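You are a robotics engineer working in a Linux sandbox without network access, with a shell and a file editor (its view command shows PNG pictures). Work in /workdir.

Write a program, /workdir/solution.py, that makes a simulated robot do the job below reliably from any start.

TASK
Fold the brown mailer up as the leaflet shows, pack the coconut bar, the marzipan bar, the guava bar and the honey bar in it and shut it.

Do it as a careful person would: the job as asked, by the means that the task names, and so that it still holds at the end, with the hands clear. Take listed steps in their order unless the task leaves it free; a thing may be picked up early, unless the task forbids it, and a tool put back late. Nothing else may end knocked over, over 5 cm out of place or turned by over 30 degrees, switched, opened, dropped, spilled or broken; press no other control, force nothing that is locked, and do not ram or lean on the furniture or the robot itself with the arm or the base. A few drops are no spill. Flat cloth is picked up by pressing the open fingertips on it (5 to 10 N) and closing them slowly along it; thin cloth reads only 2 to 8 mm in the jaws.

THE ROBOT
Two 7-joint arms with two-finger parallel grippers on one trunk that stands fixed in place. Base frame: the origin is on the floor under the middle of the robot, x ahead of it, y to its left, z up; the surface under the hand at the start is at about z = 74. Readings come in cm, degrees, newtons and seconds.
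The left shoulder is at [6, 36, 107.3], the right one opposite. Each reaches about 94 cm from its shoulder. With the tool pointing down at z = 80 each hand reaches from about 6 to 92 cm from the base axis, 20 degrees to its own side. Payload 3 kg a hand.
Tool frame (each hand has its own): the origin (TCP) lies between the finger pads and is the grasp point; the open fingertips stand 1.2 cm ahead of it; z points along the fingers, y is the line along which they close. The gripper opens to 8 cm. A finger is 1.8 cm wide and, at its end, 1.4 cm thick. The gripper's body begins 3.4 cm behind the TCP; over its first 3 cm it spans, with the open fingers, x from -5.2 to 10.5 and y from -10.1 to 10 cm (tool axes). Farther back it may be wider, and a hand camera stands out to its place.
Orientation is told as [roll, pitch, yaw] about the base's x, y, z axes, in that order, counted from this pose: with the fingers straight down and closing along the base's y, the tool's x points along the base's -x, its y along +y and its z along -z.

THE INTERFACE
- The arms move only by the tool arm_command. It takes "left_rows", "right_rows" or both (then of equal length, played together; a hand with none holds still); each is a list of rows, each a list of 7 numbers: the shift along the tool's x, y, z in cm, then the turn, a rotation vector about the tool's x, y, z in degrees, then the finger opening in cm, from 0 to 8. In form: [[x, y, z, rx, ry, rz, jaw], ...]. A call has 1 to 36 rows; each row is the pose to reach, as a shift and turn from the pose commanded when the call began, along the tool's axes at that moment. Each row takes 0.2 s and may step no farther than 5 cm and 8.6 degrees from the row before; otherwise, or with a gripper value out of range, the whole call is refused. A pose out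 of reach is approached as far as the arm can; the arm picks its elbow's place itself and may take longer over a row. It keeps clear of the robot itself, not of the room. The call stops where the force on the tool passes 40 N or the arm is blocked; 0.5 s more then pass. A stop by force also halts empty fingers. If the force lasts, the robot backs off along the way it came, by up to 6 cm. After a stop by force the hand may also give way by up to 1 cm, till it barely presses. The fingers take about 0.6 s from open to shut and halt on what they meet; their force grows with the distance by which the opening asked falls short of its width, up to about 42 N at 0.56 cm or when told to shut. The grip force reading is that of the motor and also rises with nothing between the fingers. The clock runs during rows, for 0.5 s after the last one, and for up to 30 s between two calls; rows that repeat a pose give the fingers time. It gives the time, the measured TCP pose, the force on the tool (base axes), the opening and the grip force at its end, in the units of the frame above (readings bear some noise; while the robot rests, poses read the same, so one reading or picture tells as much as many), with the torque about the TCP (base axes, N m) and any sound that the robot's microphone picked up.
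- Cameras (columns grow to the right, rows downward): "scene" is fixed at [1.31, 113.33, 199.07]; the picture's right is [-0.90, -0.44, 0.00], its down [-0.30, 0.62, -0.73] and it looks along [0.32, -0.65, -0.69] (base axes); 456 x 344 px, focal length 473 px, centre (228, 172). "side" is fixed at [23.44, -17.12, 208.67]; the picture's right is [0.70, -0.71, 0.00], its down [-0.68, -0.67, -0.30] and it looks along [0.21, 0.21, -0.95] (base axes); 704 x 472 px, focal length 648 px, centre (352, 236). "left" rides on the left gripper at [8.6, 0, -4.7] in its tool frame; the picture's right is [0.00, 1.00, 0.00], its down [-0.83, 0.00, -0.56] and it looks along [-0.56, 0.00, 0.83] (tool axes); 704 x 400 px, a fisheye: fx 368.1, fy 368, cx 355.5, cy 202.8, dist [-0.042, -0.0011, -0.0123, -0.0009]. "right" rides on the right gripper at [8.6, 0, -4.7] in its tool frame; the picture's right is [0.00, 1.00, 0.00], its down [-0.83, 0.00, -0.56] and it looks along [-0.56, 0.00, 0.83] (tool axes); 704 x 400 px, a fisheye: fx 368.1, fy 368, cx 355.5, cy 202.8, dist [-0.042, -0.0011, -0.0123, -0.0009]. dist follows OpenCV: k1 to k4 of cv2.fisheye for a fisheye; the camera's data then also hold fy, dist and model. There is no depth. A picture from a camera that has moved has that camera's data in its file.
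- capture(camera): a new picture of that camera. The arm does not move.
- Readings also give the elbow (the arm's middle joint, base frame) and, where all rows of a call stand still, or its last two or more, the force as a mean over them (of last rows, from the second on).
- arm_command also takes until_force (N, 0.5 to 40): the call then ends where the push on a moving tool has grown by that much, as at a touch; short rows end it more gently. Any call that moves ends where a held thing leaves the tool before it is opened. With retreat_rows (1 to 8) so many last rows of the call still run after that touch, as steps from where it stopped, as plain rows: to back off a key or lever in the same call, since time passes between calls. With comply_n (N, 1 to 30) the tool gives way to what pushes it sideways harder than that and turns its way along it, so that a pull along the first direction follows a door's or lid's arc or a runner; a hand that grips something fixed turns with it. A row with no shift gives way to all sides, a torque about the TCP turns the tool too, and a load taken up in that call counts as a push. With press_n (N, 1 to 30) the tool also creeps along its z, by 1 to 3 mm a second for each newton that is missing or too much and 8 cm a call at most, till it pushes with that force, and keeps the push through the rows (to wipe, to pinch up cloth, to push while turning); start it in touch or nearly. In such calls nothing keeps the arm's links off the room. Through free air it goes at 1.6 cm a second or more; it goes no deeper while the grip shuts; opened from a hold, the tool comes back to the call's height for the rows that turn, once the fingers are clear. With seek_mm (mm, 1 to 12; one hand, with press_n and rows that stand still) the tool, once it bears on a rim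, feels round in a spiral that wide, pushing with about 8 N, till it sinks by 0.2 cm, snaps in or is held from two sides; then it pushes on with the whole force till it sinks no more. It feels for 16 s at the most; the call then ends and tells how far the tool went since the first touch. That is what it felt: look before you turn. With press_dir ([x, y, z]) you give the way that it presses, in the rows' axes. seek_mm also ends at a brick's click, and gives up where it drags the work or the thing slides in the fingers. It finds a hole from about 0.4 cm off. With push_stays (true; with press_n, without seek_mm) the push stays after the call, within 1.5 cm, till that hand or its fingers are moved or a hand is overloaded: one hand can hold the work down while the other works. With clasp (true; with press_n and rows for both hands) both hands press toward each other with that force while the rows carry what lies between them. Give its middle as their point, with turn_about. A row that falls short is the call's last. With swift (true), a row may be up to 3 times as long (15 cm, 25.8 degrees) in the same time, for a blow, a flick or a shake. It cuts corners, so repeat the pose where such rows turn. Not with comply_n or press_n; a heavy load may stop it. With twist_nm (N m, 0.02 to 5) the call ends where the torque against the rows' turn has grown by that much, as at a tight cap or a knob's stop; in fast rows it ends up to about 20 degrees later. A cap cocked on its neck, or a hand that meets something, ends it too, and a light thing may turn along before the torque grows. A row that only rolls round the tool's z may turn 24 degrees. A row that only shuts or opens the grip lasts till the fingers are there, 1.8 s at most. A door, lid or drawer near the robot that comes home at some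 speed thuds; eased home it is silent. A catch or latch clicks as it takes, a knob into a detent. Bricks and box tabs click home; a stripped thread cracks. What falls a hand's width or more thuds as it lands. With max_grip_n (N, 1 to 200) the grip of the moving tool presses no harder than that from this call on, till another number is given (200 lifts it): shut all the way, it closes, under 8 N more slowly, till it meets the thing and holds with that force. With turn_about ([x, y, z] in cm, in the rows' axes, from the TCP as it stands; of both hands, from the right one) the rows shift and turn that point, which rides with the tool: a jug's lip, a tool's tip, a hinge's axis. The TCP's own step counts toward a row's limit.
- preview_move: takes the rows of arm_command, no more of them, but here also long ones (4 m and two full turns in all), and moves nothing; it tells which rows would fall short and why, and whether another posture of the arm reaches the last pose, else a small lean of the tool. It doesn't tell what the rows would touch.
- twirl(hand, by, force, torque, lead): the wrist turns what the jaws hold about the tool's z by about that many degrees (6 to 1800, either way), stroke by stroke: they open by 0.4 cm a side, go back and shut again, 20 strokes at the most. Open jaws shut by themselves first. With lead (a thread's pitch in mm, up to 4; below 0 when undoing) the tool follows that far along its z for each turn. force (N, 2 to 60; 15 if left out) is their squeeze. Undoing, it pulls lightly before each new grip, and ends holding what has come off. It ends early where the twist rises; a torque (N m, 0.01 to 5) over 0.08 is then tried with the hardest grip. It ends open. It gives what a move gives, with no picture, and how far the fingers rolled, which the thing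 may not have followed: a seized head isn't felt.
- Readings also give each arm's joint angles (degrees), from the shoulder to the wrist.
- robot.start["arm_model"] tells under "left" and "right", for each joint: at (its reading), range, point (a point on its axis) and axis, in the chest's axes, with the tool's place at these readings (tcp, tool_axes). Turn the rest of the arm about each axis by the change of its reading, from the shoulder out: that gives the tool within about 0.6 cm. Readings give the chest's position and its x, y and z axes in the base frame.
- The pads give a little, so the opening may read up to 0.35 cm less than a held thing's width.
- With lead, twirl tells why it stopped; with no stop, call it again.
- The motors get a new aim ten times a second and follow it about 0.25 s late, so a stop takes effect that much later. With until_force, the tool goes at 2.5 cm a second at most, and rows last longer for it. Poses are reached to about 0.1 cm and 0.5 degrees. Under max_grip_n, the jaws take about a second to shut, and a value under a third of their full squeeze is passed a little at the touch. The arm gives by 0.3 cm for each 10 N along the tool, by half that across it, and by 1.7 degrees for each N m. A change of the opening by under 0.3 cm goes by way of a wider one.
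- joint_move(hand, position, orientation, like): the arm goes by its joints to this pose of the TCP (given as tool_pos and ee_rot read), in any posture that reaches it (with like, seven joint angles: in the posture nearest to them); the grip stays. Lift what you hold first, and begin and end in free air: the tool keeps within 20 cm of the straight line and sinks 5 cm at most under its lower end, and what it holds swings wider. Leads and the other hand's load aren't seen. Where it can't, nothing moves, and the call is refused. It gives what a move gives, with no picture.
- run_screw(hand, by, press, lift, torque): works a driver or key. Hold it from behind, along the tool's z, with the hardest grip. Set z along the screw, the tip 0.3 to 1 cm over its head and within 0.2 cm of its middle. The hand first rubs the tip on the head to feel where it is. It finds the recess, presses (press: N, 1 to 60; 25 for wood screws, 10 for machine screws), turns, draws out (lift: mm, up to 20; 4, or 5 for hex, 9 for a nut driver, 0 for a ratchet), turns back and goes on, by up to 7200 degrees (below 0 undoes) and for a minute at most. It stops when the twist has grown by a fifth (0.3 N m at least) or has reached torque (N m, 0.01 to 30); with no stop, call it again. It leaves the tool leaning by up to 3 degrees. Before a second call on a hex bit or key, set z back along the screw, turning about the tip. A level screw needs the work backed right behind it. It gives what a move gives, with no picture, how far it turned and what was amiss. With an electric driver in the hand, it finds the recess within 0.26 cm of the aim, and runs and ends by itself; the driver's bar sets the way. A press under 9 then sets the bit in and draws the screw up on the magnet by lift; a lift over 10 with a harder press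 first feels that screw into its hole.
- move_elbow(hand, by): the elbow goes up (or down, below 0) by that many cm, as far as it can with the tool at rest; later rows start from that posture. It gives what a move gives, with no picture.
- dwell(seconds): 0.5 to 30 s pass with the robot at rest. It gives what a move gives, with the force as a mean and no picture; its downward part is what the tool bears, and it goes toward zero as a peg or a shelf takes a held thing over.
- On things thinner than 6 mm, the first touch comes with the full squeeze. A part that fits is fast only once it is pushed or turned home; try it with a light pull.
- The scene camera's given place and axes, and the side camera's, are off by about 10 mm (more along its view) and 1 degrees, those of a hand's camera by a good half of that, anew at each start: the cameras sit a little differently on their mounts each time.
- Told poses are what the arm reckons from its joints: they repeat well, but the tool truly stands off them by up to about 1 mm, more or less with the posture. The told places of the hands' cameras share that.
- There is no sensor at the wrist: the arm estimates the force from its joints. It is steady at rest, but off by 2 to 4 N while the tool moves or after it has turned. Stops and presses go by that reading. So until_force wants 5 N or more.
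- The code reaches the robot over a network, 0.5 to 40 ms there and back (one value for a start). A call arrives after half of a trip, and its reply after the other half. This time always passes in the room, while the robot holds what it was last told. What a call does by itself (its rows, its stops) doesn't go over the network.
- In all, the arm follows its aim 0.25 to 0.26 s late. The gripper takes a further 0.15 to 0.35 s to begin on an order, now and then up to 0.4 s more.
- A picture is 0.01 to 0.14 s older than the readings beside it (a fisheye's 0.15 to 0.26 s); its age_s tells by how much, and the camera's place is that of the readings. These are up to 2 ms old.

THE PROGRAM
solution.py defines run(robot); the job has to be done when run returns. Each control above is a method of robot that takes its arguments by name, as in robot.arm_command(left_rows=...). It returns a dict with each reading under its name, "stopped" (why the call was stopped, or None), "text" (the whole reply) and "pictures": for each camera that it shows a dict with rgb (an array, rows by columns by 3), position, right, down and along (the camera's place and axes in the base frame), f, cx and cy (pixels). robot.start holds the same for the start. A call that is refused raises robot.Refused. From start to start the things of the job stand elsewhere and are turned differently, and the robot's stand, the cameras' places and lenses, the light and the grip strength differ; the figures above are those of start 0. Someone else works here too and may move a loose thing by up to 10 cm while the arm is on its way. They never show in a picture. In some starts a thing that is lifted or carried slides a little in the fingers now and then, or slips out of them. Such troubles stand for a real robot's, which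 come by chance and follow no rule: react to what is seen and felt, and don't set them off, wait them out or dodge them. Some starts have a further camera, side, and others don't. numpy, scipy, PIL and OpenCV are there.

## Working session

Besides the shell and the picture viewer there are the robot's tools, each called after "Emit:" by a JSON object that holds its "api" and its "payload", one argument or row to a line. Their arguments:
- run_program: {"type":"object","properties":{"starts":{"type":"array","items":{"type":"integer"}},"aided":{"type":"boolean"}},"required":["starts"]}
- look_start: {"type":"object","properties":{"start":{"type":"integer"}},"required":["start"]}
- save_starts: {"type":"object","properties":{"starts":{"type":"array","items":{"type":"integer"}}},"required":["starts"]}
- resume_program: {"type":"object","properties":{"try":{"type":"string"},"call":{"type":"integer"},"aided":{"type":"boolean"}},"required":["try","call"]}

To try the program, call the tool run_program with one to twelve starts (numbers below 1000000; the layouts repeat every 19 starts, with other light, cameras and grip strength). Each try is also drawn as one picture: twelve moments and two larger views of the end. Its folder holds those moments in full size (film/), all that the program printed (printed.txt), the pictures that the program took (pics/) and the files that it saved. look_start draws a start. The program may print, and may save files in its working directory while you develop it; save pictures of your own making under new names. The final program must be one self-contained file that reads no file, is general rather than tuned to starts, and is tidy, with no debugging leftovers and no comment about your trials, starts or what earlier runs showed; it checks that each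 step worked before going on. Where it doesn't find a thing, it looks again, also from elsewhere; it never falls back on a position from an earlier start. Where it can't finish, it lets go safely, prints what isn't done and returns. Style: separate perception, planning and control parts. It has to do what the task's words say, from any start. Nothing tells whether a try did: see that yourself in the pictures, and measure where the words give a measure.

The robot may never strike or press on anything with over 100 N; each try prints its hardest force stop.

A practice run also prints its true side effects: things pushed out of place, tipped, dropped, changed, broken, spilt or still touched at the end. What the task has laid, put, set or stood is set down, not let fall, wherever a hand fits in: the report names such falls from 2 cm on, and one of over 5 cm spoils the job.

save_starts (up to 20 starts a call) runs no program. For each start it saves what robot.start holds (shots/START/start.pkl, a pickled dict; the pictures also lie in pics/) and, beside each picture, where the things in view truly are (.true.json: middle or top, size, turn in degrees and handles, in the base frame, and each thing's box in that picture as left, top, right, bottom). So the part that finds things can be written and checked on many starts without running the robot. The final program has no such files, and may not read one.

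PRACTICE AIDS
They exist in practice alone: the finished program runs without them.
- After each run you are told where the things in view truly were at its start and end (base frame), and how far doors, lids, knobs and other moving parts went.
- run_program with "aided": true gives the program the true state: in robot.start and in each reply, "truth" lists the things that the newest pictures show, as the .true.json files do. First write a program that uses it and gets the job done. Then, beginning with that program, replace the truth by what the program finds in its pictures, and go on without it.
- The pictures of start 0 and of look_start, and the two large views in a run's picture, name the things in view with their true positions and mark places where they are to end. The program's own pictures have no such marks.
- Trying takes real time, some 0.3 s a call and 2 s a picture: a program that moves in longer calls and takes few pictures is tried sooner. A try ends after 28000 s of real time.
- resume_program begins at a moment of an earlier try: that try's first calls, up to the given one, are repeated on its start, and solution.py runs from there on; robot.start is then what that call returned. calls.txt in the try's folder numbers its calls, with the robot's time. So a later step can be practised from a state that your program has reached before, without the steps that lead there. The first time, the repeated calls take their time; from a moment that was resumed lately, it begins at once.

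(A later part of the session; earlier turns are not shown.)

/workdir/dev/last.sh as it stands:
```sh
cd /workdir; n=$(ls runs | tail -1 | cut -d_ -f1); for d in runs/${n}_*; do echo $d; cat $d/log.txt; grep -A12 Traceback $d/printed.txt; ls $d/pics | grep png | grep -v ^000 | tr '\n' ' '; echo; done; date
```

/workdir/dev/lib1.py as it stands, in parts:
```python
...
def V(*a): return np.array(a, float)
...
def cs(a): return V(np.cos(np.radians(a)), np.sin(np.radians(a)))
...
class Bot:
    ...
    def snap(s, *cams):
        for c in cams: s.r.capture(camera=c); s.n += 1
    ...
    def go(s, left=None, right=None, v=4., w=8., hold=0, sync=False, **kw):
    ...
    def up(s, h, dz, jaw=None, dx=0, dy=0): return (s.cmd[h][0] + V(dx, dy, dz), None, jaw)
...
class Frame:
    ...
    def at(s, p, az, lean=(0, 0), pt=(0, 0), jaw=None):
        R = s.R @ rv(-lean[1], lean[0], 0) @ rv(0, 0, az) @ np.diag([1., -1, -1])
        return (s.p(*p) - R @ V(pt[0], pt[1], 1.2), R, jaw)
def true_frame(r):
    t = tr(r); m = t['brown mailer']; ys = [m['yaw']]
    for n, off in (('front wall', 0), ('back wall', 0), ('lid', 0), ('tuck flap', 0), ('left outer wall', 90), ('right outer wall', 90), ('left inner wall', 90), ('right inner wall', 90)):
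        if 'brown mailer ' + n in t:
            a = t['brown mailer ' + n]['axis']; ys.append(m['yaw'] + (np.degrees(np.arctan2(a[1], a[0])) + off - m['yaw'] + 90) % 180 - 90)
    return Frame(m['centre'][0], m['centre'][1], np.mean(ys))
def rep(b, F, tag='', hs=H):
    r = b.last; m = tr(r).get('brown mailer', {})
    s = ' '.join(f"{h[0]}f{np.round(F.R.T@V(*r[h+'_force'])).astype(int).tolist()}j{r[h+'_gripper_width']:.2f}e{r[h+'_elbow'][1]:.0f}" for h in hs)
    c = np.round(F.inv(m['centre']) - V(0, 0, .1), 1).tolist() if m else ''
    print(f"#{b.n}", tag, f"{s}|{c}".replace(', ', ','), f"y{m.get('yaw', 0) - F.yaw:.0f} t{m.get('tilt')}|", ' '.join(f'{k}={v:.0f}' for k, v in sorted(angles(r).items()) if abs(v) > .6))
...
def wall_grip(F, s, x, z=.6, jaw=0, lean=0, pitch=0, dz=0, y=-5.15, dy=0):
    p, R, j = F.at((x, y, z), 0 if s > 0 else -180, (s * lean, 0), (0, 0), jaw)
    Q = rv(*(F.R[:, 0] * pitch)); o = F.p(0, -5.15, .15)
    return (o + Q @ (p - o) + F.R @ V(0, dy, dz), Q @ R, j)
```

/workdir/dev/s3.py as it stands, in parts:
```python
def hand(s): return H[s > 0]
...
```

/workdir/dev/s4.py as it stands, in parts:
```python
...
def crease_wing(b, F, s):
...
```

Emit:
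{"api": "resume_program", "payload": {
  "try": "029_start0",
  "call": 177,
  "aided": true
}}

```text
start 0: the program ran to its end; ended at 477 s after 47 calls; force stops 0; side effects: none; picture: runs/033_start0/film.png
truly, at the start (base frame, cm): brown mailer middle [46.9, 6.9, 74.1], turned -70.0 degrees; coconut bar middle [59.1, 29.3, 74.8], turned 174.0 degrees; brown mailer inside top [47.3, 7.1, 74.3], turned -70.0 degrees; marzipan bar middle [47.0, 33.0, 74.8], turned 114.0 degrees; guava bar middle [51.0, -27.0, 74.8], turned 122.0 degrees; honey bar middle [74.7, -16.6, 74.8], turned -131.0 degrees; brown mailer left back ear middle [49.8, 20.5, 74.1], turned to 0.0 degrees (shut 90.0, open 0.0); brown mailer left lid wing middle [57.5, 22.0, 74.1], turned to 0.0 degrees (shut 90.0, open 0.0); brown mailer left inner wall middle [40.7, 23.6, 74.1], turned to 0.0 degrees (shut 90.0, open 0.0); brown mailer left wall top middle [41.6, 21.1, 74.1], turned to 0.0 degrees (shut 90.0, open 0.0); brown mailer left outer wall middle [42.6, 18.5, 74.1], turned to -0.0 degrees (shut 90.0, open 0.0); brown mailer right inner wall middle [53.1, -9.7, 74.1], turned to 0.0 degrees (shut 90.0, open 0.0); brown mailer right wall top middle [52.2, -7.2, 74.1], turned to 0.0 degrees (shut 90.0, open 0.0); brown mailer left front ear middle [35.8, 15.3, 74.1], turned to -0.0 degrees (shut 90.0, open 0.0); brown mailer back wall middle [54.0, 9.6, 74.1], turned to -0.0 degrees (shut 90.0, open 0.0); brown mailer lid middle [61.0, 12.2, 74.1], turned to -0.0 degrees (shut 90.0, open 0.0)
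truly, at the end (base frame, cm): brown mailer middle [43.7, 0.3, 74.1], turned -55.0 degrees; coconut bar middle [42.3, 5.9, 75.1], turned 121.0 degrees; brown mailer inside top [44.1, 0.5, 74.3], turned -55.0 degrees; marzipan bar middle [39.0, 3.9, 75.1], turned 122.0 degrees; guava bar middle [45.9, -1.8, 75.1], turned 125.0 degrees; honey bar middle [42.8, -3.5, 75.1], turned -58.0 degrees; brown mailer front wall middle [39.3, -2.8, 76.6], turned to 83.7 degrees (shut 90.0, open 0.0); brown mailer lid middle [46.7, 2.4, 83.9], turned to 13.9 degrees (shut 90.0, open 0.0); brown mailer right wall top middle [49.2, -7.5, 79.1], turned to 89.8 degrees (shut 90.0, open 0.0); brown mailer tuck flap middle [44.2, 0.6, 89.8], turned to 40.2 degrees (shut 90.0, open 0.0); brown mailer right inner wall middle [49.0, -7.2, 76.7], turned to 89.4 degrees (shut 90.0, open 0.0); brown mailer right outer wall middle [49.4, -7.8, 76.6], turned to 89.4 degrees (shut 90.0, open 0.0); brown mailer right lid wing middle [50.3, -5.6, 83.5], turned to 92.8 degrees (shut 90.0, open 0.0); brown mailer left lid wing middle [40.5, 10.7, 83.9], turned to 11.5 degrees (shut 90.0, open 0.0); brown mailer back wall middle [47.9, 3.2, 76.6], turned to 91.6 degrees (shut 90.0, open 0.0); brown mailer left front ear middle [35.6, 6.2, 76.7], turned to 89.4 degrees (shut 90.0, open 0.0)
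truly, parts that move: brown mailer left back ear turns from 90 (shut) to 0 (open) degrees: 0 at the start, 0 to 89.4 on the way, 89.4 at the end; brown mailer left lid wing turns from 90 (shut) to 0 (open) degrees: 0 at the start, -0.2 to 28.2 on the way, 11.5 at the end; brown mailer left inner wall turns from 90 (shut) to 0 (open) degrees: 0 at the start, 0 to 89.3 on the way, 89.3 at the end; brown mailer left wall top turns from 90 (shut) to 0 (open) degrees: 0 at the start, 0 to 90.1 on the way, 89.8 at the end; brown mailer left outer wall turns from 90 (shut) to 0 (open) degrees: -0 at the start, -0 to 89.4 on the way, 89.4 at the end; brown mailer right inner wall turns from 90 (shut) to 0 (open) degrees: 0 at the start, 0 to 89.4 on the way, 89.4 at the end; brown mailer right wall top turns from 90 (shut) to 0 (open) degrees: 0 at the start, 0 to 89.8 on the way, 89.8 at the end; brown mailer left front ear turns from 90 (shut) to 0 (open) degrees: -0 at the start, -0 to 89.4 on the way, 89.4 at the end
```

```bash
sh /workdir/dev/last.sh | sed -E 's/ (l|r)(be|fe|i|o|t)=(89|90)//g'
```

```text
runs/033_start0
#4 grip lf[-2,-4,21]j0.29e25 rf[0,-2,2]j6.49e-34|[-0.0,0.1,-0.0] y0 t0| B=86 F=90
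#6 45 lf[-3,-8,20]j0.29e25 rf[5,8,6]j7.90e-29|[0.1,-0.2,0.2] y-2 t1| F=90 L=13 T=34
#7 108 lf[-5,-9,21]j0.29e26 rf[4,7,16]j7.85e-28|[0.2,-0.2,-0.0] y-2 t0| F=90 L=14 T=89
#9 tuck lf[-3,-5,23]j0.29e25 rf[-1,2,1]j7.81e-33|[0.1,-0.1,-0.0] y-2 t0| B=86 F=90 L=1
#10 behind lf[-1,-5,21]j0.29e25 rf[0,0,1]j0.00e-27|[0.1,0.0,-0.0] y-1 t0| F=90
#11 60 lf[-1,-2,20]j0.26e25 rf[3,0,2]j4.99e-26|[0.1,0.1,-0.0] y-1 t0| F=90 rw=58
#12 pinch lf[-4,-6,24]j0.26e25 rf[2,4,1]j0.53e-25|[0.1,0.1,-0.0] y-1 t0| F=90 L=1 rw=172
#15 wing lf[-2,-4,21]j0.26e25 rf[-1,1,1]j8.01e-28|[0.1,0.1,-0.0] y-1 t0| B=89 F=90 rw=93
#18 held lf[-3,-4,22]j0.26e25 rf[1,-5,17]j7.92e-25|[-0.0,0.1,-0.0] y-1 t0| B=89 F=90
#21 behind lf[-2,-1,1]j0.00e28 rf[2,-2,14]j7.96e-25|[-0.0,0.2,-0.0] y-1 t0| F=84 rw=93
#22 60 lf[-2,-1,0]j4.97e28 rf[1,0,13]j7.99e-25|[-0.6,-1.2,-0.0] y8 t0| F=84 L=3 lw=3 rw=93
#23 pinch lf[-7,-2,5]j0.00e27 rf[5,-1,15]j7.99e-25|[0.3,0.4,-0.0] y-1 t0| L=20 T=40 lw=28 rfe=91 ro=91
#26 wing lf[0,-1,1]j7.94e30 rf[3,1,14]j8.01e-25|[-0.7,-2.1,-0.0] y13 t0| F=84 L=13 T=40 lw=12 rw=93
#29 30 lf[-3,-1,2]j0.00e26 rf[1,1,13]j8.01e-25|[-0.9,-3.1,0.1] y19 t0| B=92 F=84 L=25 T=40 lw=16 rw=93
#30 70 lf[-2,0,4]j0.00e24 rf[1,1,14]j8.01e-25|[-1.0,-4.4,0.1] y25 t0| B=92 F=84 L=32 lw=12 rw=93
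#33 front lf[-1,-2,2]j0.00e24 rf[-1,-2,3]j8.01e-20|[-0.3,-5.9,-0.0] y34 t0| B=92 F=84 L=15 T=40 lw=12 rw=93
#35 75 lf[-1,-1,1]j0.00e24 rf[0,-2,2]j8.01e-21|[-0.4,-5.5,-0.0] y36 t0| B=92 F=84 L=14 T=40 lw=12 rw=93
#36 105 lf[0,-3,1]j0.00e25 rf[0,-2,2]j8.01e-21|[-0.4,-5.4,-0.0] y36 t0| B=92 F=84 L=14 T=40 lw=12 rw=93
#39 in lf[-1,-1,1]j0.00e24 rf[0,-2,2]j8.01e-21|[-0.4,-5.4,-0.0] y36 t0| B=92 F=84 L=16 T=40 lw=12 rw=93
#40 90 lf[-1,-1,2]j0.00e23 rf[2,0,2]j8.01e-21|[0.3,-6.2,-0.0] y35 t0| B=92 F=84 L=15 lw=12 rw=93
#41 pressed lf[0,-1,1]j0.00e23 rf[1,0,2]j8.01e-21|[0.3,-6.3,-0.0] y35 t0| B=92 F=84 L=16 lw=12 rw=93
#44 free lf[0,-2,0]j0.00e27 rf[1,-1,2]j8.01e-21|[0.3,-6.3,-0.0] y35 t0| B=92 F=84 L=14 T=40 lw=12 rw=93
#44 free lf[-1,-1,-1]j0.00e27 rf[2,-1,3]j8.01e-21|[0.3,-6.3,-0.0] y35 t0| B=92 F=84 L=14 T=40 lw=12 rw=93
242_right.png 248_right.png 251_right.png 260_left.png 263_left.png 267_left.png 268_right.png 271_right.png 274_left.png 275_right.png 279_left.png 280_right.png 283_left.png 284_right.png 
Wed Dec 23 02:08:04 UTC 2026
```

```bash
cd /workdir && cat > dev/s5.py <<'E'
def lean_grip(b, F, s):
    h = hand(s); g = lambda **k: wall_grip(F, s, 7 * s, lean=18, **k)
    b.go(**{h: [F.at((22 * s, -9, 12), 90 * s - 90, (18 * s, 0), jaw=3), g(z=7, y=-9), g(z=7, y=-5.4, jaw=3), g(z=1.9, y=-5.4, jaw=3)]}, sync=True); b.go(**{h: g(z=1.9)}, hold=3); b.go(**{h: g(z=1.7)}, v=.2); rep(b, F, 'grip')
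def lean_drop(b, F, s):
    h = hand(s); g = lambda **k: wall_grip(F, s, 7 * s, lean=18, **k)
    b.go(**{h: (None, None, 3)}, hold=2); b.go(**{h: [g(z=7, y=-6, jaw=3), g(z=8, y=-10, jaw=3), F.at((22 * s, -10, 13), 90 * s - 90)]}, sync=True); rep(b, F, 'drop')
def overfold_tuck(b, F):
    P = lambda y, z, j: F.at((0, y, z), 0, (0, 0), (0, j / 2), j)
    def arc(a):
        y, z = V(5.2, 14.7) + (4.3 * cs(90 + a) + V(1.0, .1) if a <= 90 else 3.3 * cs(90 + a) + .15 * cs(a))
        return P(y, z, max(5.5 - y, 3.6 if a <= 90 else 0))
    b.go(right=[F.at((20, -4, 22), 0), P(3.5, 21, 3.6)], sync=True)
    for A in ([40, 55, 70, 90], [110, 130, 150, 170]):
        b.go(right=[arc(a) for a in A], v=.6, hold=1); rep(b, F, A[-1])
    b.go(right=P(5.1, 11.6, 0), hold=3); rep(b, F, 'pinch')
    b.go(right=[arc(150), arc(130), arc(110), P(1.9, 17, 3.6)], v=.7); rep(b, F, 'set'); b.snap('right')
def roof(F, L, T, g=3.4, d=0):
    h = g / (np.tan(np.radians(min(L, 89.9))) + np.tan(np.radians(180 - L - T)))
    y, z = V(5.25, 5.03) + (9.87 - h / cs(min(L, 89.9))[0]) * cs(90 + L) + (.15 - d) * cs(L)
    return F.at((0, y, z), 0, (0, 0), (0, -g / 2), g)
def close_roof(b, F):
    T = lambda L: np.interp(L, [0, 20, 45, 65, 80, 90], [112, 105, 97, 97, 92, 90])
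    for A in ([0], [8, 15], [22, 30], [38, 45], [52, 60], [64], [68], [72], [80], [86], [90]):
        b.go(right=[roof(F, a, T(a)) for a in A], v=.5, hold=1); rep(b, F, A[-1])
        if A[-1] in (30, 64, 72): b.snap('left')
    for d in (.3, .6):
        b.go(right=roof(F, 90, 90, d=d), v=.2, hold=1); rep(b, F, d)
    b.go(right=b.up('right', 8)); rep(b, F, 'free'); b.last = b.r.dwell(seconds=8); rep(b, F, 'free'); b.snap('left', 'right')
E
cat > dev/m.py <<'E'
def main(robot):
    b = Bot(robot); F = true_frame(b.last)
    lean_grip(b, F, 1); lean_drop(b, F, -1); crease_wing(b, F, -1); b.go(left=F.at((-22, -2, 14), -180, (-40, 0))); lean_drop(b, F, 1); F = true_frame(b.last)
    overfold_tuck(b, F); F = true_frame(b.last); close_roof(b, F)
E
cat dev/lib1.py dev/s2.py dev/s3.py dev/s4.py dev/s5.py dev/m.py > solution.py
```

```text
(no output)
```

Emit:
{"api": "resume_program", "payload": {
  "try": "033_start0",
  "call": 192,
  "aided": true
}}

```text
start 0: the program ran to its end; ended at 461 s after 20 calls; force stops 1, the hardest at 45 N; side effects: parcel lid is still touched; picture: runs/034_start0/film.png
truly, at the start (base frame, cm): brown mailer middle [46.9, 6.9, 74.1], turned -70.0 degrees; coconut bar middle [59.1, 29.3, 74.8], turned 174.0 degrees; brown mailer inside top [47.3, 7.1, 74.3], turned -70.0 degrees; marzipan bar middle [47.0, 33.0, 74.8], turned 114.0 degrees; guava bar middle [51.0, -27.0, 74.8], turned 122.0 degrees; honey bar middle [74.7, -16.6, 74.8], turned -131.0 degrees; brown mailer left back ear middle [49.8, 20.5, 74.1], turned to 0.0 degrees (shut 90.0, open 0.0); brown mailer left lid wing middle [57.5, 22.0, 74.1], turned to 0.0 degrees (shut 90.0, open 0.0); brown mailer left inner wall middle [40.7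, 23.6, 74.1], turned to 0.0 degrees (shut 90.0, open 0.0); brown mailer left wall top middle [41.6, 21.1, 74.1], turned to 0.0 degrees (shut 90.0, open 0.0); brown mailer left outer wall middle [42.6, 18.5, 74.1], turned to -0.0 degrees (shut 90.0, open 0.0); brown mailer right inner wall middle [53.1, -9.7, 74.1], turned to 0.0 degrees (shut 90.0, open 0.0); brown mailer right wall top middle [52.2, -7.2, 74.1], turned to 0.0 degrees (shut 90.0, open 0.0); brown mailer left front ear middle [35.8, 15.3, 74.1], turned to -0.0 degrees (shut 90.0, open 0.0); brown mailer back wall middle [54.0, 9.6, 74.1], turned to -0.0 degrees (shut 90.0, open 0.0); brown mailer lid middle [61.0, 12.2, 74.1], turned to -0.0 degrees (shut 90.0, open 0.0)
truly, at the end (base frame, cm): brown mailer middle [50.4, 0.6, 74.1], turned -87.0 degrees; coconut bar middle [52.0, 6.2, 75.1], turned 90.0 degrees; brown mailer inside top [50.8, 0.7, 74.3], turned -87.0 degrees; marzipan bar middle [48.6, 6.4, 75.1], turned 92.0 degrees; guava bar middle [51.1, -2.2, 75.1], turned 93.0 degrees; honey bar middle [47.6, -2.0, 75.1], turned -90.0 degrees; brown mailer tuck flap middle [55.0, 0.8, 90.6], turned to 43.8 degrees (shut 90.0, open 0.0); brown mailer lid middle [56.2, 0.9, 84.0], turned to 2.7 degrees (shut 90.0, open 0.0); brown mailer right lid wing middle [54.9, -7.7, 84.2], turned to 95.6 degrees (shut 90.0, open 0.0); brown mailer left lid wing middle [54.7, 11.0, 84.2], turned to 34.9 degrees (shut 90.0, open 0.0); brown mailer back wall middle [55.8, 0.9, 76.6], turned to 84.9 degrees (shut 90.0, open 0.0); brown mailer left wall top middle [50.0, 10.2, 79.1], turned to 89.8 degrees (shut 90.0, open 0.0); brown mailer right wall top middle [50.9, -8.9, 79.1], turned to 89.6 degrees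 (shut 90.0, open 0.0); brown mailer right back ear middle [54.0, -8.7, 76.7], turned to 89.4 degrees (shut 90.0, open 0.0); brown mailer front wall middle [45.2, 0.4, 76.6], turned to 88.6 degrees (shut 90.0, open 0.0); brown mailer left inner wall middle [50.0, 9.8, 76.7], turned to 89.4 degrees (shut 90.0, open 0.0)
truly, parts that move: brown mailer left back ear turns from 90 (shut) to 0 (open) degrees: 0 at the start, 0 to 89.4 on the way, 89.4 at the end; brown mailer left lid wing turns from 90 (shut) to 0 (open) degrees: 0 at the start, -0.2 to 70.8 on the way, 34.9 at the end; brown mailer left inner wall turns from 90 (shut) to 0 (open) degrees: 0 at the start, 0 to 89.4 on the way, 89.4 at the end; brown mailer left wall top turns from 90 (shut) to 0 (open) degrees: 0 at the start, 0 to 90.1 on the way, 89.8 at the end; brown mailer left outer wall turns from 90 (shut) to 0 (open) degrees: -0 at the start, -0 to 89.4 on the way, 89.4 at the end; brown mailer right inner wall turns from 90 (shut) to 0 (open) degrees: 0 at the start, 0 to 89.5 on the way, 89.5 at the end; brown mailer right wall top turns from 90 (shut) to 0 (open) degrees: 0 at the start, 0 to 89.8 on the way, 89.6 at the end; brown mailer left front ear turns from 90 (shut) to 0 (open) degrees: -0 at the start, -0 to 89.4 on the way, 89.4 at the end
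```

```bash
sh /workdir/dev/last.sh | sed -E 's/ (l|r)(be|fe|i|o|t)=(89|90)//g'
```

```text
runs/034_start0
#3 grip lf[-3,-4,22]j0.26e25 rf[-2,-2,12]j0.26e-29|[0.0,0.0,-0.0] y-0 t0| F=90
#5 drop lf[-1,-2,2]j2.97e35 rf[-1,-1,10]j0.26e-29|[0.0,0.0,-0.0] y-0 t0| B=84 F=90 L=-7 rw=137
#6 behind lf[-13,0,10]j0.00e30 rf[5,-4,12]j0.26e-29|[0.3,0.0,-0.0] y-0 t0| B=84 F=90
#7 60 lf[-2,-2,1]j5.04e30 rf[4,-4,14]j0.26e-29|[0.0,0.0,0.1] y-0 t0| F=90 lw=32
#8 pinch lf[-15,4,5]j2.18e29 rf[8,-4,11]j0.26e-30|[0.6,0.3,0.1] y-2 t0| F=90 L=5 lw=54
#11 wing lf[-2,-1,-1]j7.99e31 rf[2,2,1]j0.26e-29|[0.2,0.1,0.1] y-0 t0| F=90 lw=35
#15 drop lf[0,-1,1]j7.99e34 rf[0,2,-1]j2.97e-32|[-0.2,0.4,-0.0] y4 t0| lw=35 rw=96
#17 90 lf[-1,0,1]j7.99e34 rf[2,1,7]j3.56e-28|[0.0,0.0,-0.0] y0 t0| B=85 F=89 L=6 T=44 lw=35 rw=96
  !! 18 ['stopped in row 5 (right hand): the force on the tool passed its limit at 45 N (the readings are from after the stop); the commanded pose is now the measured one']
[-0.9, 0.5, 1.3] [1.1, 0.0, 4.6] {'T': 43.8, 'L': 2.5, 'rw': 95.6, 'lw': 34.9, 'B': 84.9, 'lt': 89.8, 'rt': 89.6, 'lbe': 89.4, 'rbe': 89.4, 'F': 88.7}
HALT
261_left.png 264_left.png 272_left.png 273_right.png 
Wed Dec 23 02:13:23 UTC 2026
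```

```bash
cd /workdir && ls && wc -l dev/*.py
```

```text
dev
pics
runs
shots
solution.py
start0
v
   17 dev/e1.py
   20 dev/e2.py
   25 dev/e3.py
   15 dev/e4.py
   27 dev/e5.py
   55 dev/e6.py
   57 dev/e7.py
   40 dev/e8.py
   11 dev/hv.py
   51 dev/kin.py
   95 dev/lib0.py
  103 dev/lib1.py
    4 dev/m.py
    6 dev/m_pack.py
   12 dev/mont.py
   13 dev/ortho.py
   34 dev/s1.py
   35 dev/s2.py
   63 dev/s3.py
   63 dev/s4.py
   28 dev/s5.py
   15 dev/top.py
  789 total
```

```bash
cd /workdir && cat dev/lib1.py dev/s1.py dev/s2.py
```

```text
import numpy as np, cv2, json, pickle, builtins, os
from scipy.spatial.transform import Rotation as Rot
def print(*a, **k):
    with open('log.txt', 'a') as f: builtins.print(*a, file=f, **k)
def variant(): return int(os.getcwd().split('start')[-1].split('_')[0]) // 19
R0 = np.diag([-1., 1., -1.])
def rpy2R(rpy): return Rot.from_euler('xyz', rpy, degrees=True).as_matrix() @ R0
def V(*a): return np.array(a, float)
def rv(*a): return Rot.from_rotvec(a, degrees=True).as_matrix()
def cs(a): return V(np.cos(np.radians(a)), np.sin(np.radians(a)))
H = ('left', 'right')
class Halt(Exception): pass
def split(R, h):
    up = -R[:, 2]; ax = np.cross([0, 0, 1], up); s = np.linalg.norm(ax)
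    sw = ax / max(s, 1e-9) * np.degrees(np.arctan2(s, up[2]))
    x = rv(*sw).T @ R[:, 0]; psi = np.degrees(np.arctan2(-x[1], -x[0]))
    lo = -180 if h == 'left' else -125
    return V(sw[0], sw[1], (psi - lo) % 360 + lo)
def join(q): return rv(q[0], q[1], 0) @ rv(0, 0, q[2]) @ R0
class Bot:
    def __init__(s, robot):
        s.r = robot; s.last = robot.start; s.cmd = {}; s.n = 0; s.strict = 1
        for h in H: s.sync(h, True)
    def meas(s, h): return V(*s.last[h + '_tool_pos']), rpy2R(s.last[h + '_ee_rot'])
    def sync(s, h, jaw=False):
        p, R = s.meas(h)
        s.cmd[h] = (p, R, float(np.clip(s.last[h + '_gripper_width'], 0, 8)) if jaw else s.cmd[h][2])
    def snap(s, *cams):
        for c in cams: s.r.capture(camera=c); s.n += 1
    def play(s, paths, **kw):
        import re
        n = len(next(iter(paths.values()))); i = 0; keep = dict(s.cmd); paths = dict(paths)
        while i < n:
            a = {}
            for h, path in paths.items():
                p0, Q, _ = s.cmd[h]
                a[h + '_rows'] = [[*map(float, Q.T @ (p - p0)), *map(float, Rot.from_matrix(Q.T @ R).as_rotvec(degrees=True)), float(j)] for p, R, j in path[i:i + 36]]
            s.last = s.r.arm_command(**a, **kw); s.n += 1
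            odd = [l[:200] for l in s.last['text'].split('\n') if not l.startswith(('clock', 'left_', 'right_', 'chest', 'left joints', 'right joints')) and 'stops so far' not in l and 'mean' not in l]
            if odd: print('  !!', s.n, odd)
            for h, path in paths.items():
                s.cmd[h] = path[i:i + 36][-1]
                if 'press_n' in kw or 'comply_n' in kw or any('short' in l and h in l for l in odd): s.sync(h)
            if s.last['stopped']:
                for h in H: s.sync(h)
                if 'left the tool' in s.last['stopped']:
                    i = min(i + int(re.search(r'stopped in row (\d+)', s.last['text']).group(1)), n - 1)
                    for h in H: paths.setdefault(h, [keep[h]] * n)
                    continue
                if 'until_force' not in kw and s.strict: print(s.last['left_force'], s.last['right_force'], angles(s.last)); raise Halt()
                break
            i += 36
        return s.last
    def go(s, left=None, right=None, v=4., w=8., hold=0, sync=False, **kw):
        tg = {h: (t if isinstance(t, list) else [t]) for h, t in zip(H, (left, right)) if t is not None}
        paths = {h: [] for h in tg}; cur = {h: s.cmd[h] for h in tg}
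        for k in range(max(len(t) for t in tg.values())):
            nx = {}; n = 1
            for h in tg:
                t = tuple(tg[h][min(k, len(tg[h]) - 1)]) + (None,) * 3
                nx[h] = tuple(cur[h][i] if t[i] is None else t[i] for i in range(3))
                n = max(n, int(np.ceil(np.linalg.norm(nx[h][0] - cur[h][0]) / v)), int(np.ceil(np.linalg.norm(split(cur[h][1], h) - split(nx[h][1], h)) * 1.1 / w)))
            for h in tg:
                a, b = cur[h], nx[h]; qa, qb = split(a[1], h), split(b[1], h)
                for i in range(1, n + 1):
                    f = i / n
                    paths[h].append((a[0] + (b[0] - a[0]) * f, join(qa + (qb - qa) * f), a[2] + (b[2] - a[2]) * f))
            cur = nx
        for h in tg: paths[h] += [paths[h][-1]] * (hold or 2 * sync)
        r = s.play(paths, **kw)
        if sync:
            for h in tg: s.sync(h)
        return r
    def up(s, h, dz, jaw=None, dx=0, dy=0): return (s.cmd[h][0] + V(dx, dy, dz), None, jaw)
SHORT = {'front wall':'F','back wall':'B','lid':'L','tuck flap':'T','left front ear':'lfe','right front ear':'rfe','left back ear':'lbe','right back ear':'rbe','left outer wall':'lo','right outer wall':'ro','left wall top':'lt','right wall top':'rt','left inner wall':'li','right inner wall':'ri','left lid wing':'lw','right lid wing':'rw'}
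def tr(r): return {t['name']: t for t in r.get('truth', [])}
def angles(r): return {SHORT[n[13:]]: t['now'] for n, t in tr(r).items() if 'now' in t}
class Frame:
    def __init__(s, x, y, yaw, z=74.): s.o = V(x, y, z); s.R = rv(0, 0, yaw); s.yaw = yaw
    def p(s, *a): return s.o + s.R @ V(*a)
    def inv(s, p): return s.R.T @ (V(*p) - s.o)
    def at(s, p, az, lean=(0, 0), pt=(0, 0), jaw=None):
        R = s.R @ rv(-lean[1], lean[0], 0) @ rv(0, 0, az) @ np.diag([1., -1, -1])
        return (s.p(*p) - R @ V(pt[0], pt[1], 1.2), R, jaw)
def true_frame(r):
    t = tr(r); m = t['brown mailer']; ys = [m['yaw']]
    for n, off in (('front wall', 0), ('back wall', 0), ('lid', 0), ('tuck flap', 0), ('left outer wall', 90), ('right outer wall', 90), ('left inner wall', 90), ('right inner wall', 90)):
        if 'brown mailer ' + n in t:
            a = t['brown mailer ' + n]['axis']; ys.append(m['yaw'] + (np.degrees(np.arctan2(a[1], a[0])) + off - m['yaw'] + 90) % 180 - 90)
    return Frame(m['centre'][0], m['centre'][1], np.mean(ys))
def rep(b, F, tag='', hs=H):
    r = b.last; m = tr(r).get('brown mailer', {})
    s = ' '.join(f"{h[0]}f{np.round(F.R.T@V(*r[h+'_force'])).astype(int).tolist()}j{r[h+'_gripper_width']:.2f}e{r[h+'_elbow'][1]:.0f}" for h in hs)
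    c = np.round(F.inv(m['centre']) - V(0, 0, .1), 1).tolist() if m else ''
    print(f"#{b.n}", tag, f"{s}|{c}".replace(', ', ','), f"y{m.get('yaw', 0) - F.yaw:.0f} t{m.get('tilt')}|", ' '.join(f'{k}={v:.0f}' for k, v in sorted(angles(r).items()) if abs(v) > .6))
def run(robot):
    try: main(robot)
    except Halt:
        print('HALT'); robot.capture(camera='left'); robot.capture(camera='right')
def wall_grip(F, s, x, z=.6, jaw=0, lean=0, pitch=0, dz=0, y=-5.15, dy=0):
    p, R, j = F.at((x, y, z), 0 if s > 0 else -180, (s * lean, 0), (0, 0), jaw)
    Q = rv(*(F.R[:, 0] * pitch)); o = F.p(0, -5.15, .15)
    return (o + Q @ (p - o) + F.R @ V(0, dy, dz), Q @ R, j)
def drag(b, goal):
    for it in range(6):
        F = true_frame(b.last); c = F.p(0, 1.5, 0); g = goal.p(0, 1.5, 0)
        turn = (goal.yaw - F.yaw + 180) % 360 - 180
        if abs(turn) < 2.5 and np.linalg.norm(g - c) < .7: return
        turn = np.clip(turn, -60, 60)
        def pair(f, z):
            G = Frame(*(c + (g - c) * f)[:2], -90 + turn * (f - .5))
            return dict(left=G.at((-10, 0, z), -180, (-15, 0), (.9, 0), 0), right=G.at((10, 0, z), 0, (15, 0), (.9, 0), 0))
        def seq(*ps): return {h: [p[h] for p in ps] for h in H}
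        b.go(**seq(pair(0, 8), pair(0, 1.5)), sync=True)
        b.go(**pair(0, -.1), v=.5, hold=2); rep(b, goal, 'press')
        b.go(**seq(*[pair(f, -.1) for f in np.linspace(0, 1, 7)[1:]]), v=.8, w=4); rep(b, goal, 'dragged')
        b.go(**pair(1, 8))
def front(b):
    F = true_frame(b.last)
    hold = lambda z, y=0: F.at((0, y, z), 90, (0, 22), (.9, 0), 4)
    def lift(a, r=4.0):
        p = V(-5.15, .15) + r * cs(180 - a) + .15 * cs(270 - a)
        return F.at((0, *p), -90, (0, -32), (-.9, 0), 4)
    def tip(y, z): return F.at((0, y, z), -90, (0, -32), (-.9, 0), 4)
    b.go(left=F.at((-22, -8, 12), -90), right=F.at((14, 4, 12), 90, (0, 22)))
    b.go(left=tip(-11.5, 8), right=hold(8, 3))
    b.go(left=tip(-11, -1.6), right=hold(1.5), sync=True)
    b.go(right=hold(-.65), v=.5, hold=2); rep(b, F, 'hold')
    def edge(a, d):
        e = V(-5.15, .15) + 4.85 * cs(180 - a) + .15 * cs(270 - a)
        return tip(*(e + d * cs(-58)))
    b.go(left=edge(0, 1.9), v=.5)
    for A in ([5, 10, 15], [20, 30, 40], [50, 60, 70, 80, 90, 100]):
        b.go(left=[edge(a, 1.9 - a / 100) for a in A], v=.6); rep(b, F, A[-1])
    b.snap('left', 'right')
    b.go(left=[edge(a, .9) for a in (80, 60, 45)] + [tip(-10, 3), tip(-12, 8)], v=1.5); rep(b, F, 'rel')
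    b.go(right=hold(8, 3)); b.go(left=F.at((-20, -8, 14), -90), right=F.at((22, 4, 14), 0), sync=True); rep(b, F, 'end')
def back1(b):
    F = true_frame(b.last)
    g = lambda **k: wall_grip(F, -1, -3, **k)
    hold = lambda z: F.at((6, 8.8, z), 60, 28 * cs(60), (.9, 0), 0)
    b.go(right=F.at((16, 12, 12), 60, jaw=0), left=[F.at((-10, -8, 14), -180, jaw=8), g(z=7, y=-7.2, jaw=8)], sync=True)
    b.go(left=g(y=-7.2, jaw=8), v=1.5, hold=1)
    b.go(left=[g(y=-7.2, jaw=3), g()], v=.5, hold=5); rep(b, F, 'grip')
    b.go(right=[hold(5), hold(1.5)], sync=True); b.go(right=hold(-.6), v=.4, hold=1)
    def arc(a): return g(dy=10.3 - 10.3 * cs(a)[0], dz=10.3 * cs(a)[1], pitch=-a * .35)
    for A in ([5, 10, 20], [30, 40, 50, 62]):
        b.go(left=[arc(a) for a in A], v=1); rep(b, F, A[-1])
    b.go(left=[arc(a) for a in (50, 40, 30)], v=2); rep(b, F, 'rel')
    b.go(right=[hold(2), F.at((20, 14, 6), 60, 20 * cs(60)), F.at((26, 4, 12), 0)]); rep(b, F, 'off')
    b.go(left=[arc(a) for a in (20, 10, 3)], v=2); b.go(left=g(), v=.3); rep(b, F, 'down')
    b.go(left=g(jaw=8), hold=5); b.go(left=[g(z=1, y=-7.2, jaw=8), g(z=9, y=-7.2, jaw=8)], v=2, sync=True); rep(b, F, 'let go')
def back2(b):
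    F = true_frame(b.last)
    def lid(a, out=0):
        d = np.interp(a, [60, 90], [2., 0])
        e = V(5.15, .15 - d) + 16 * cs(a) + .15 * cs(a - 90)
        return F.at((6.8 + out, *e), 0, (34, 0), (-.9, 1.4), 0)
    def wall(a, out=0):
        e = V(5.15, .15) + 4.2 * cs(a) + (.15 + out) * cs(a - 90)
        t = np.interp(a, [90, 170], [38, 5])
        return F.at((-2, *e), 90, (0, t), (-.9, 0), 4)
    hold = lambda z: F.at((-18.3, 0, z), -180, (-18, 0), (.9, 0), 5.5)
    b.go(right=[F.at((22, 14, 12), 0, jaw=0), lid(17, 7)], left=[hold(9), hold(2.5)], sync=True); b.go(left=hold(-.6), v=.4, hold=1)
    for A in ([17, 30, 40, 50, 60, 70, 80, 90], [100, 110, 120, 130, 138]):
        b.go(right=[lid(a) for a in A], v=2); rep(b, F, A[-1])
    b.go(right=[lid(a) for a in (130, 115, 100, 85, 70, 60)] + [lid(60, 9)], v=3); rep(b, F, 'rel')
    b.go(right=[F.at((14, 18, 10), 90, (0, 25), jaw=4), F.at((-2, 16, 5), 90, (0, 30)), wall(65, 2.5)], sync=True); rep(b, F, 'behind')
    for A in ([70, 85, 100, 115, 130], [140, 150, 160], [168], [176], [182]):
        b.go(right=[wall(a) for a in A], v=.7 if A[0] < 160 else .3, w=4); rep(b, F, A[-1])
    b.go(right=[wall(a) for a in (160, 140, 120, 100, 80)] + [wall(70, 4)], v=1.5); rep(b, F, 'rel')
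    b.go(right=[F.at((24, 12, 10), 90, (0, 20)), F.at((26, 0, 16), 0)], left=[hold(6), F.at((-22, -6, 14), -180)], sync=True); rep(b, F, 'end')
```

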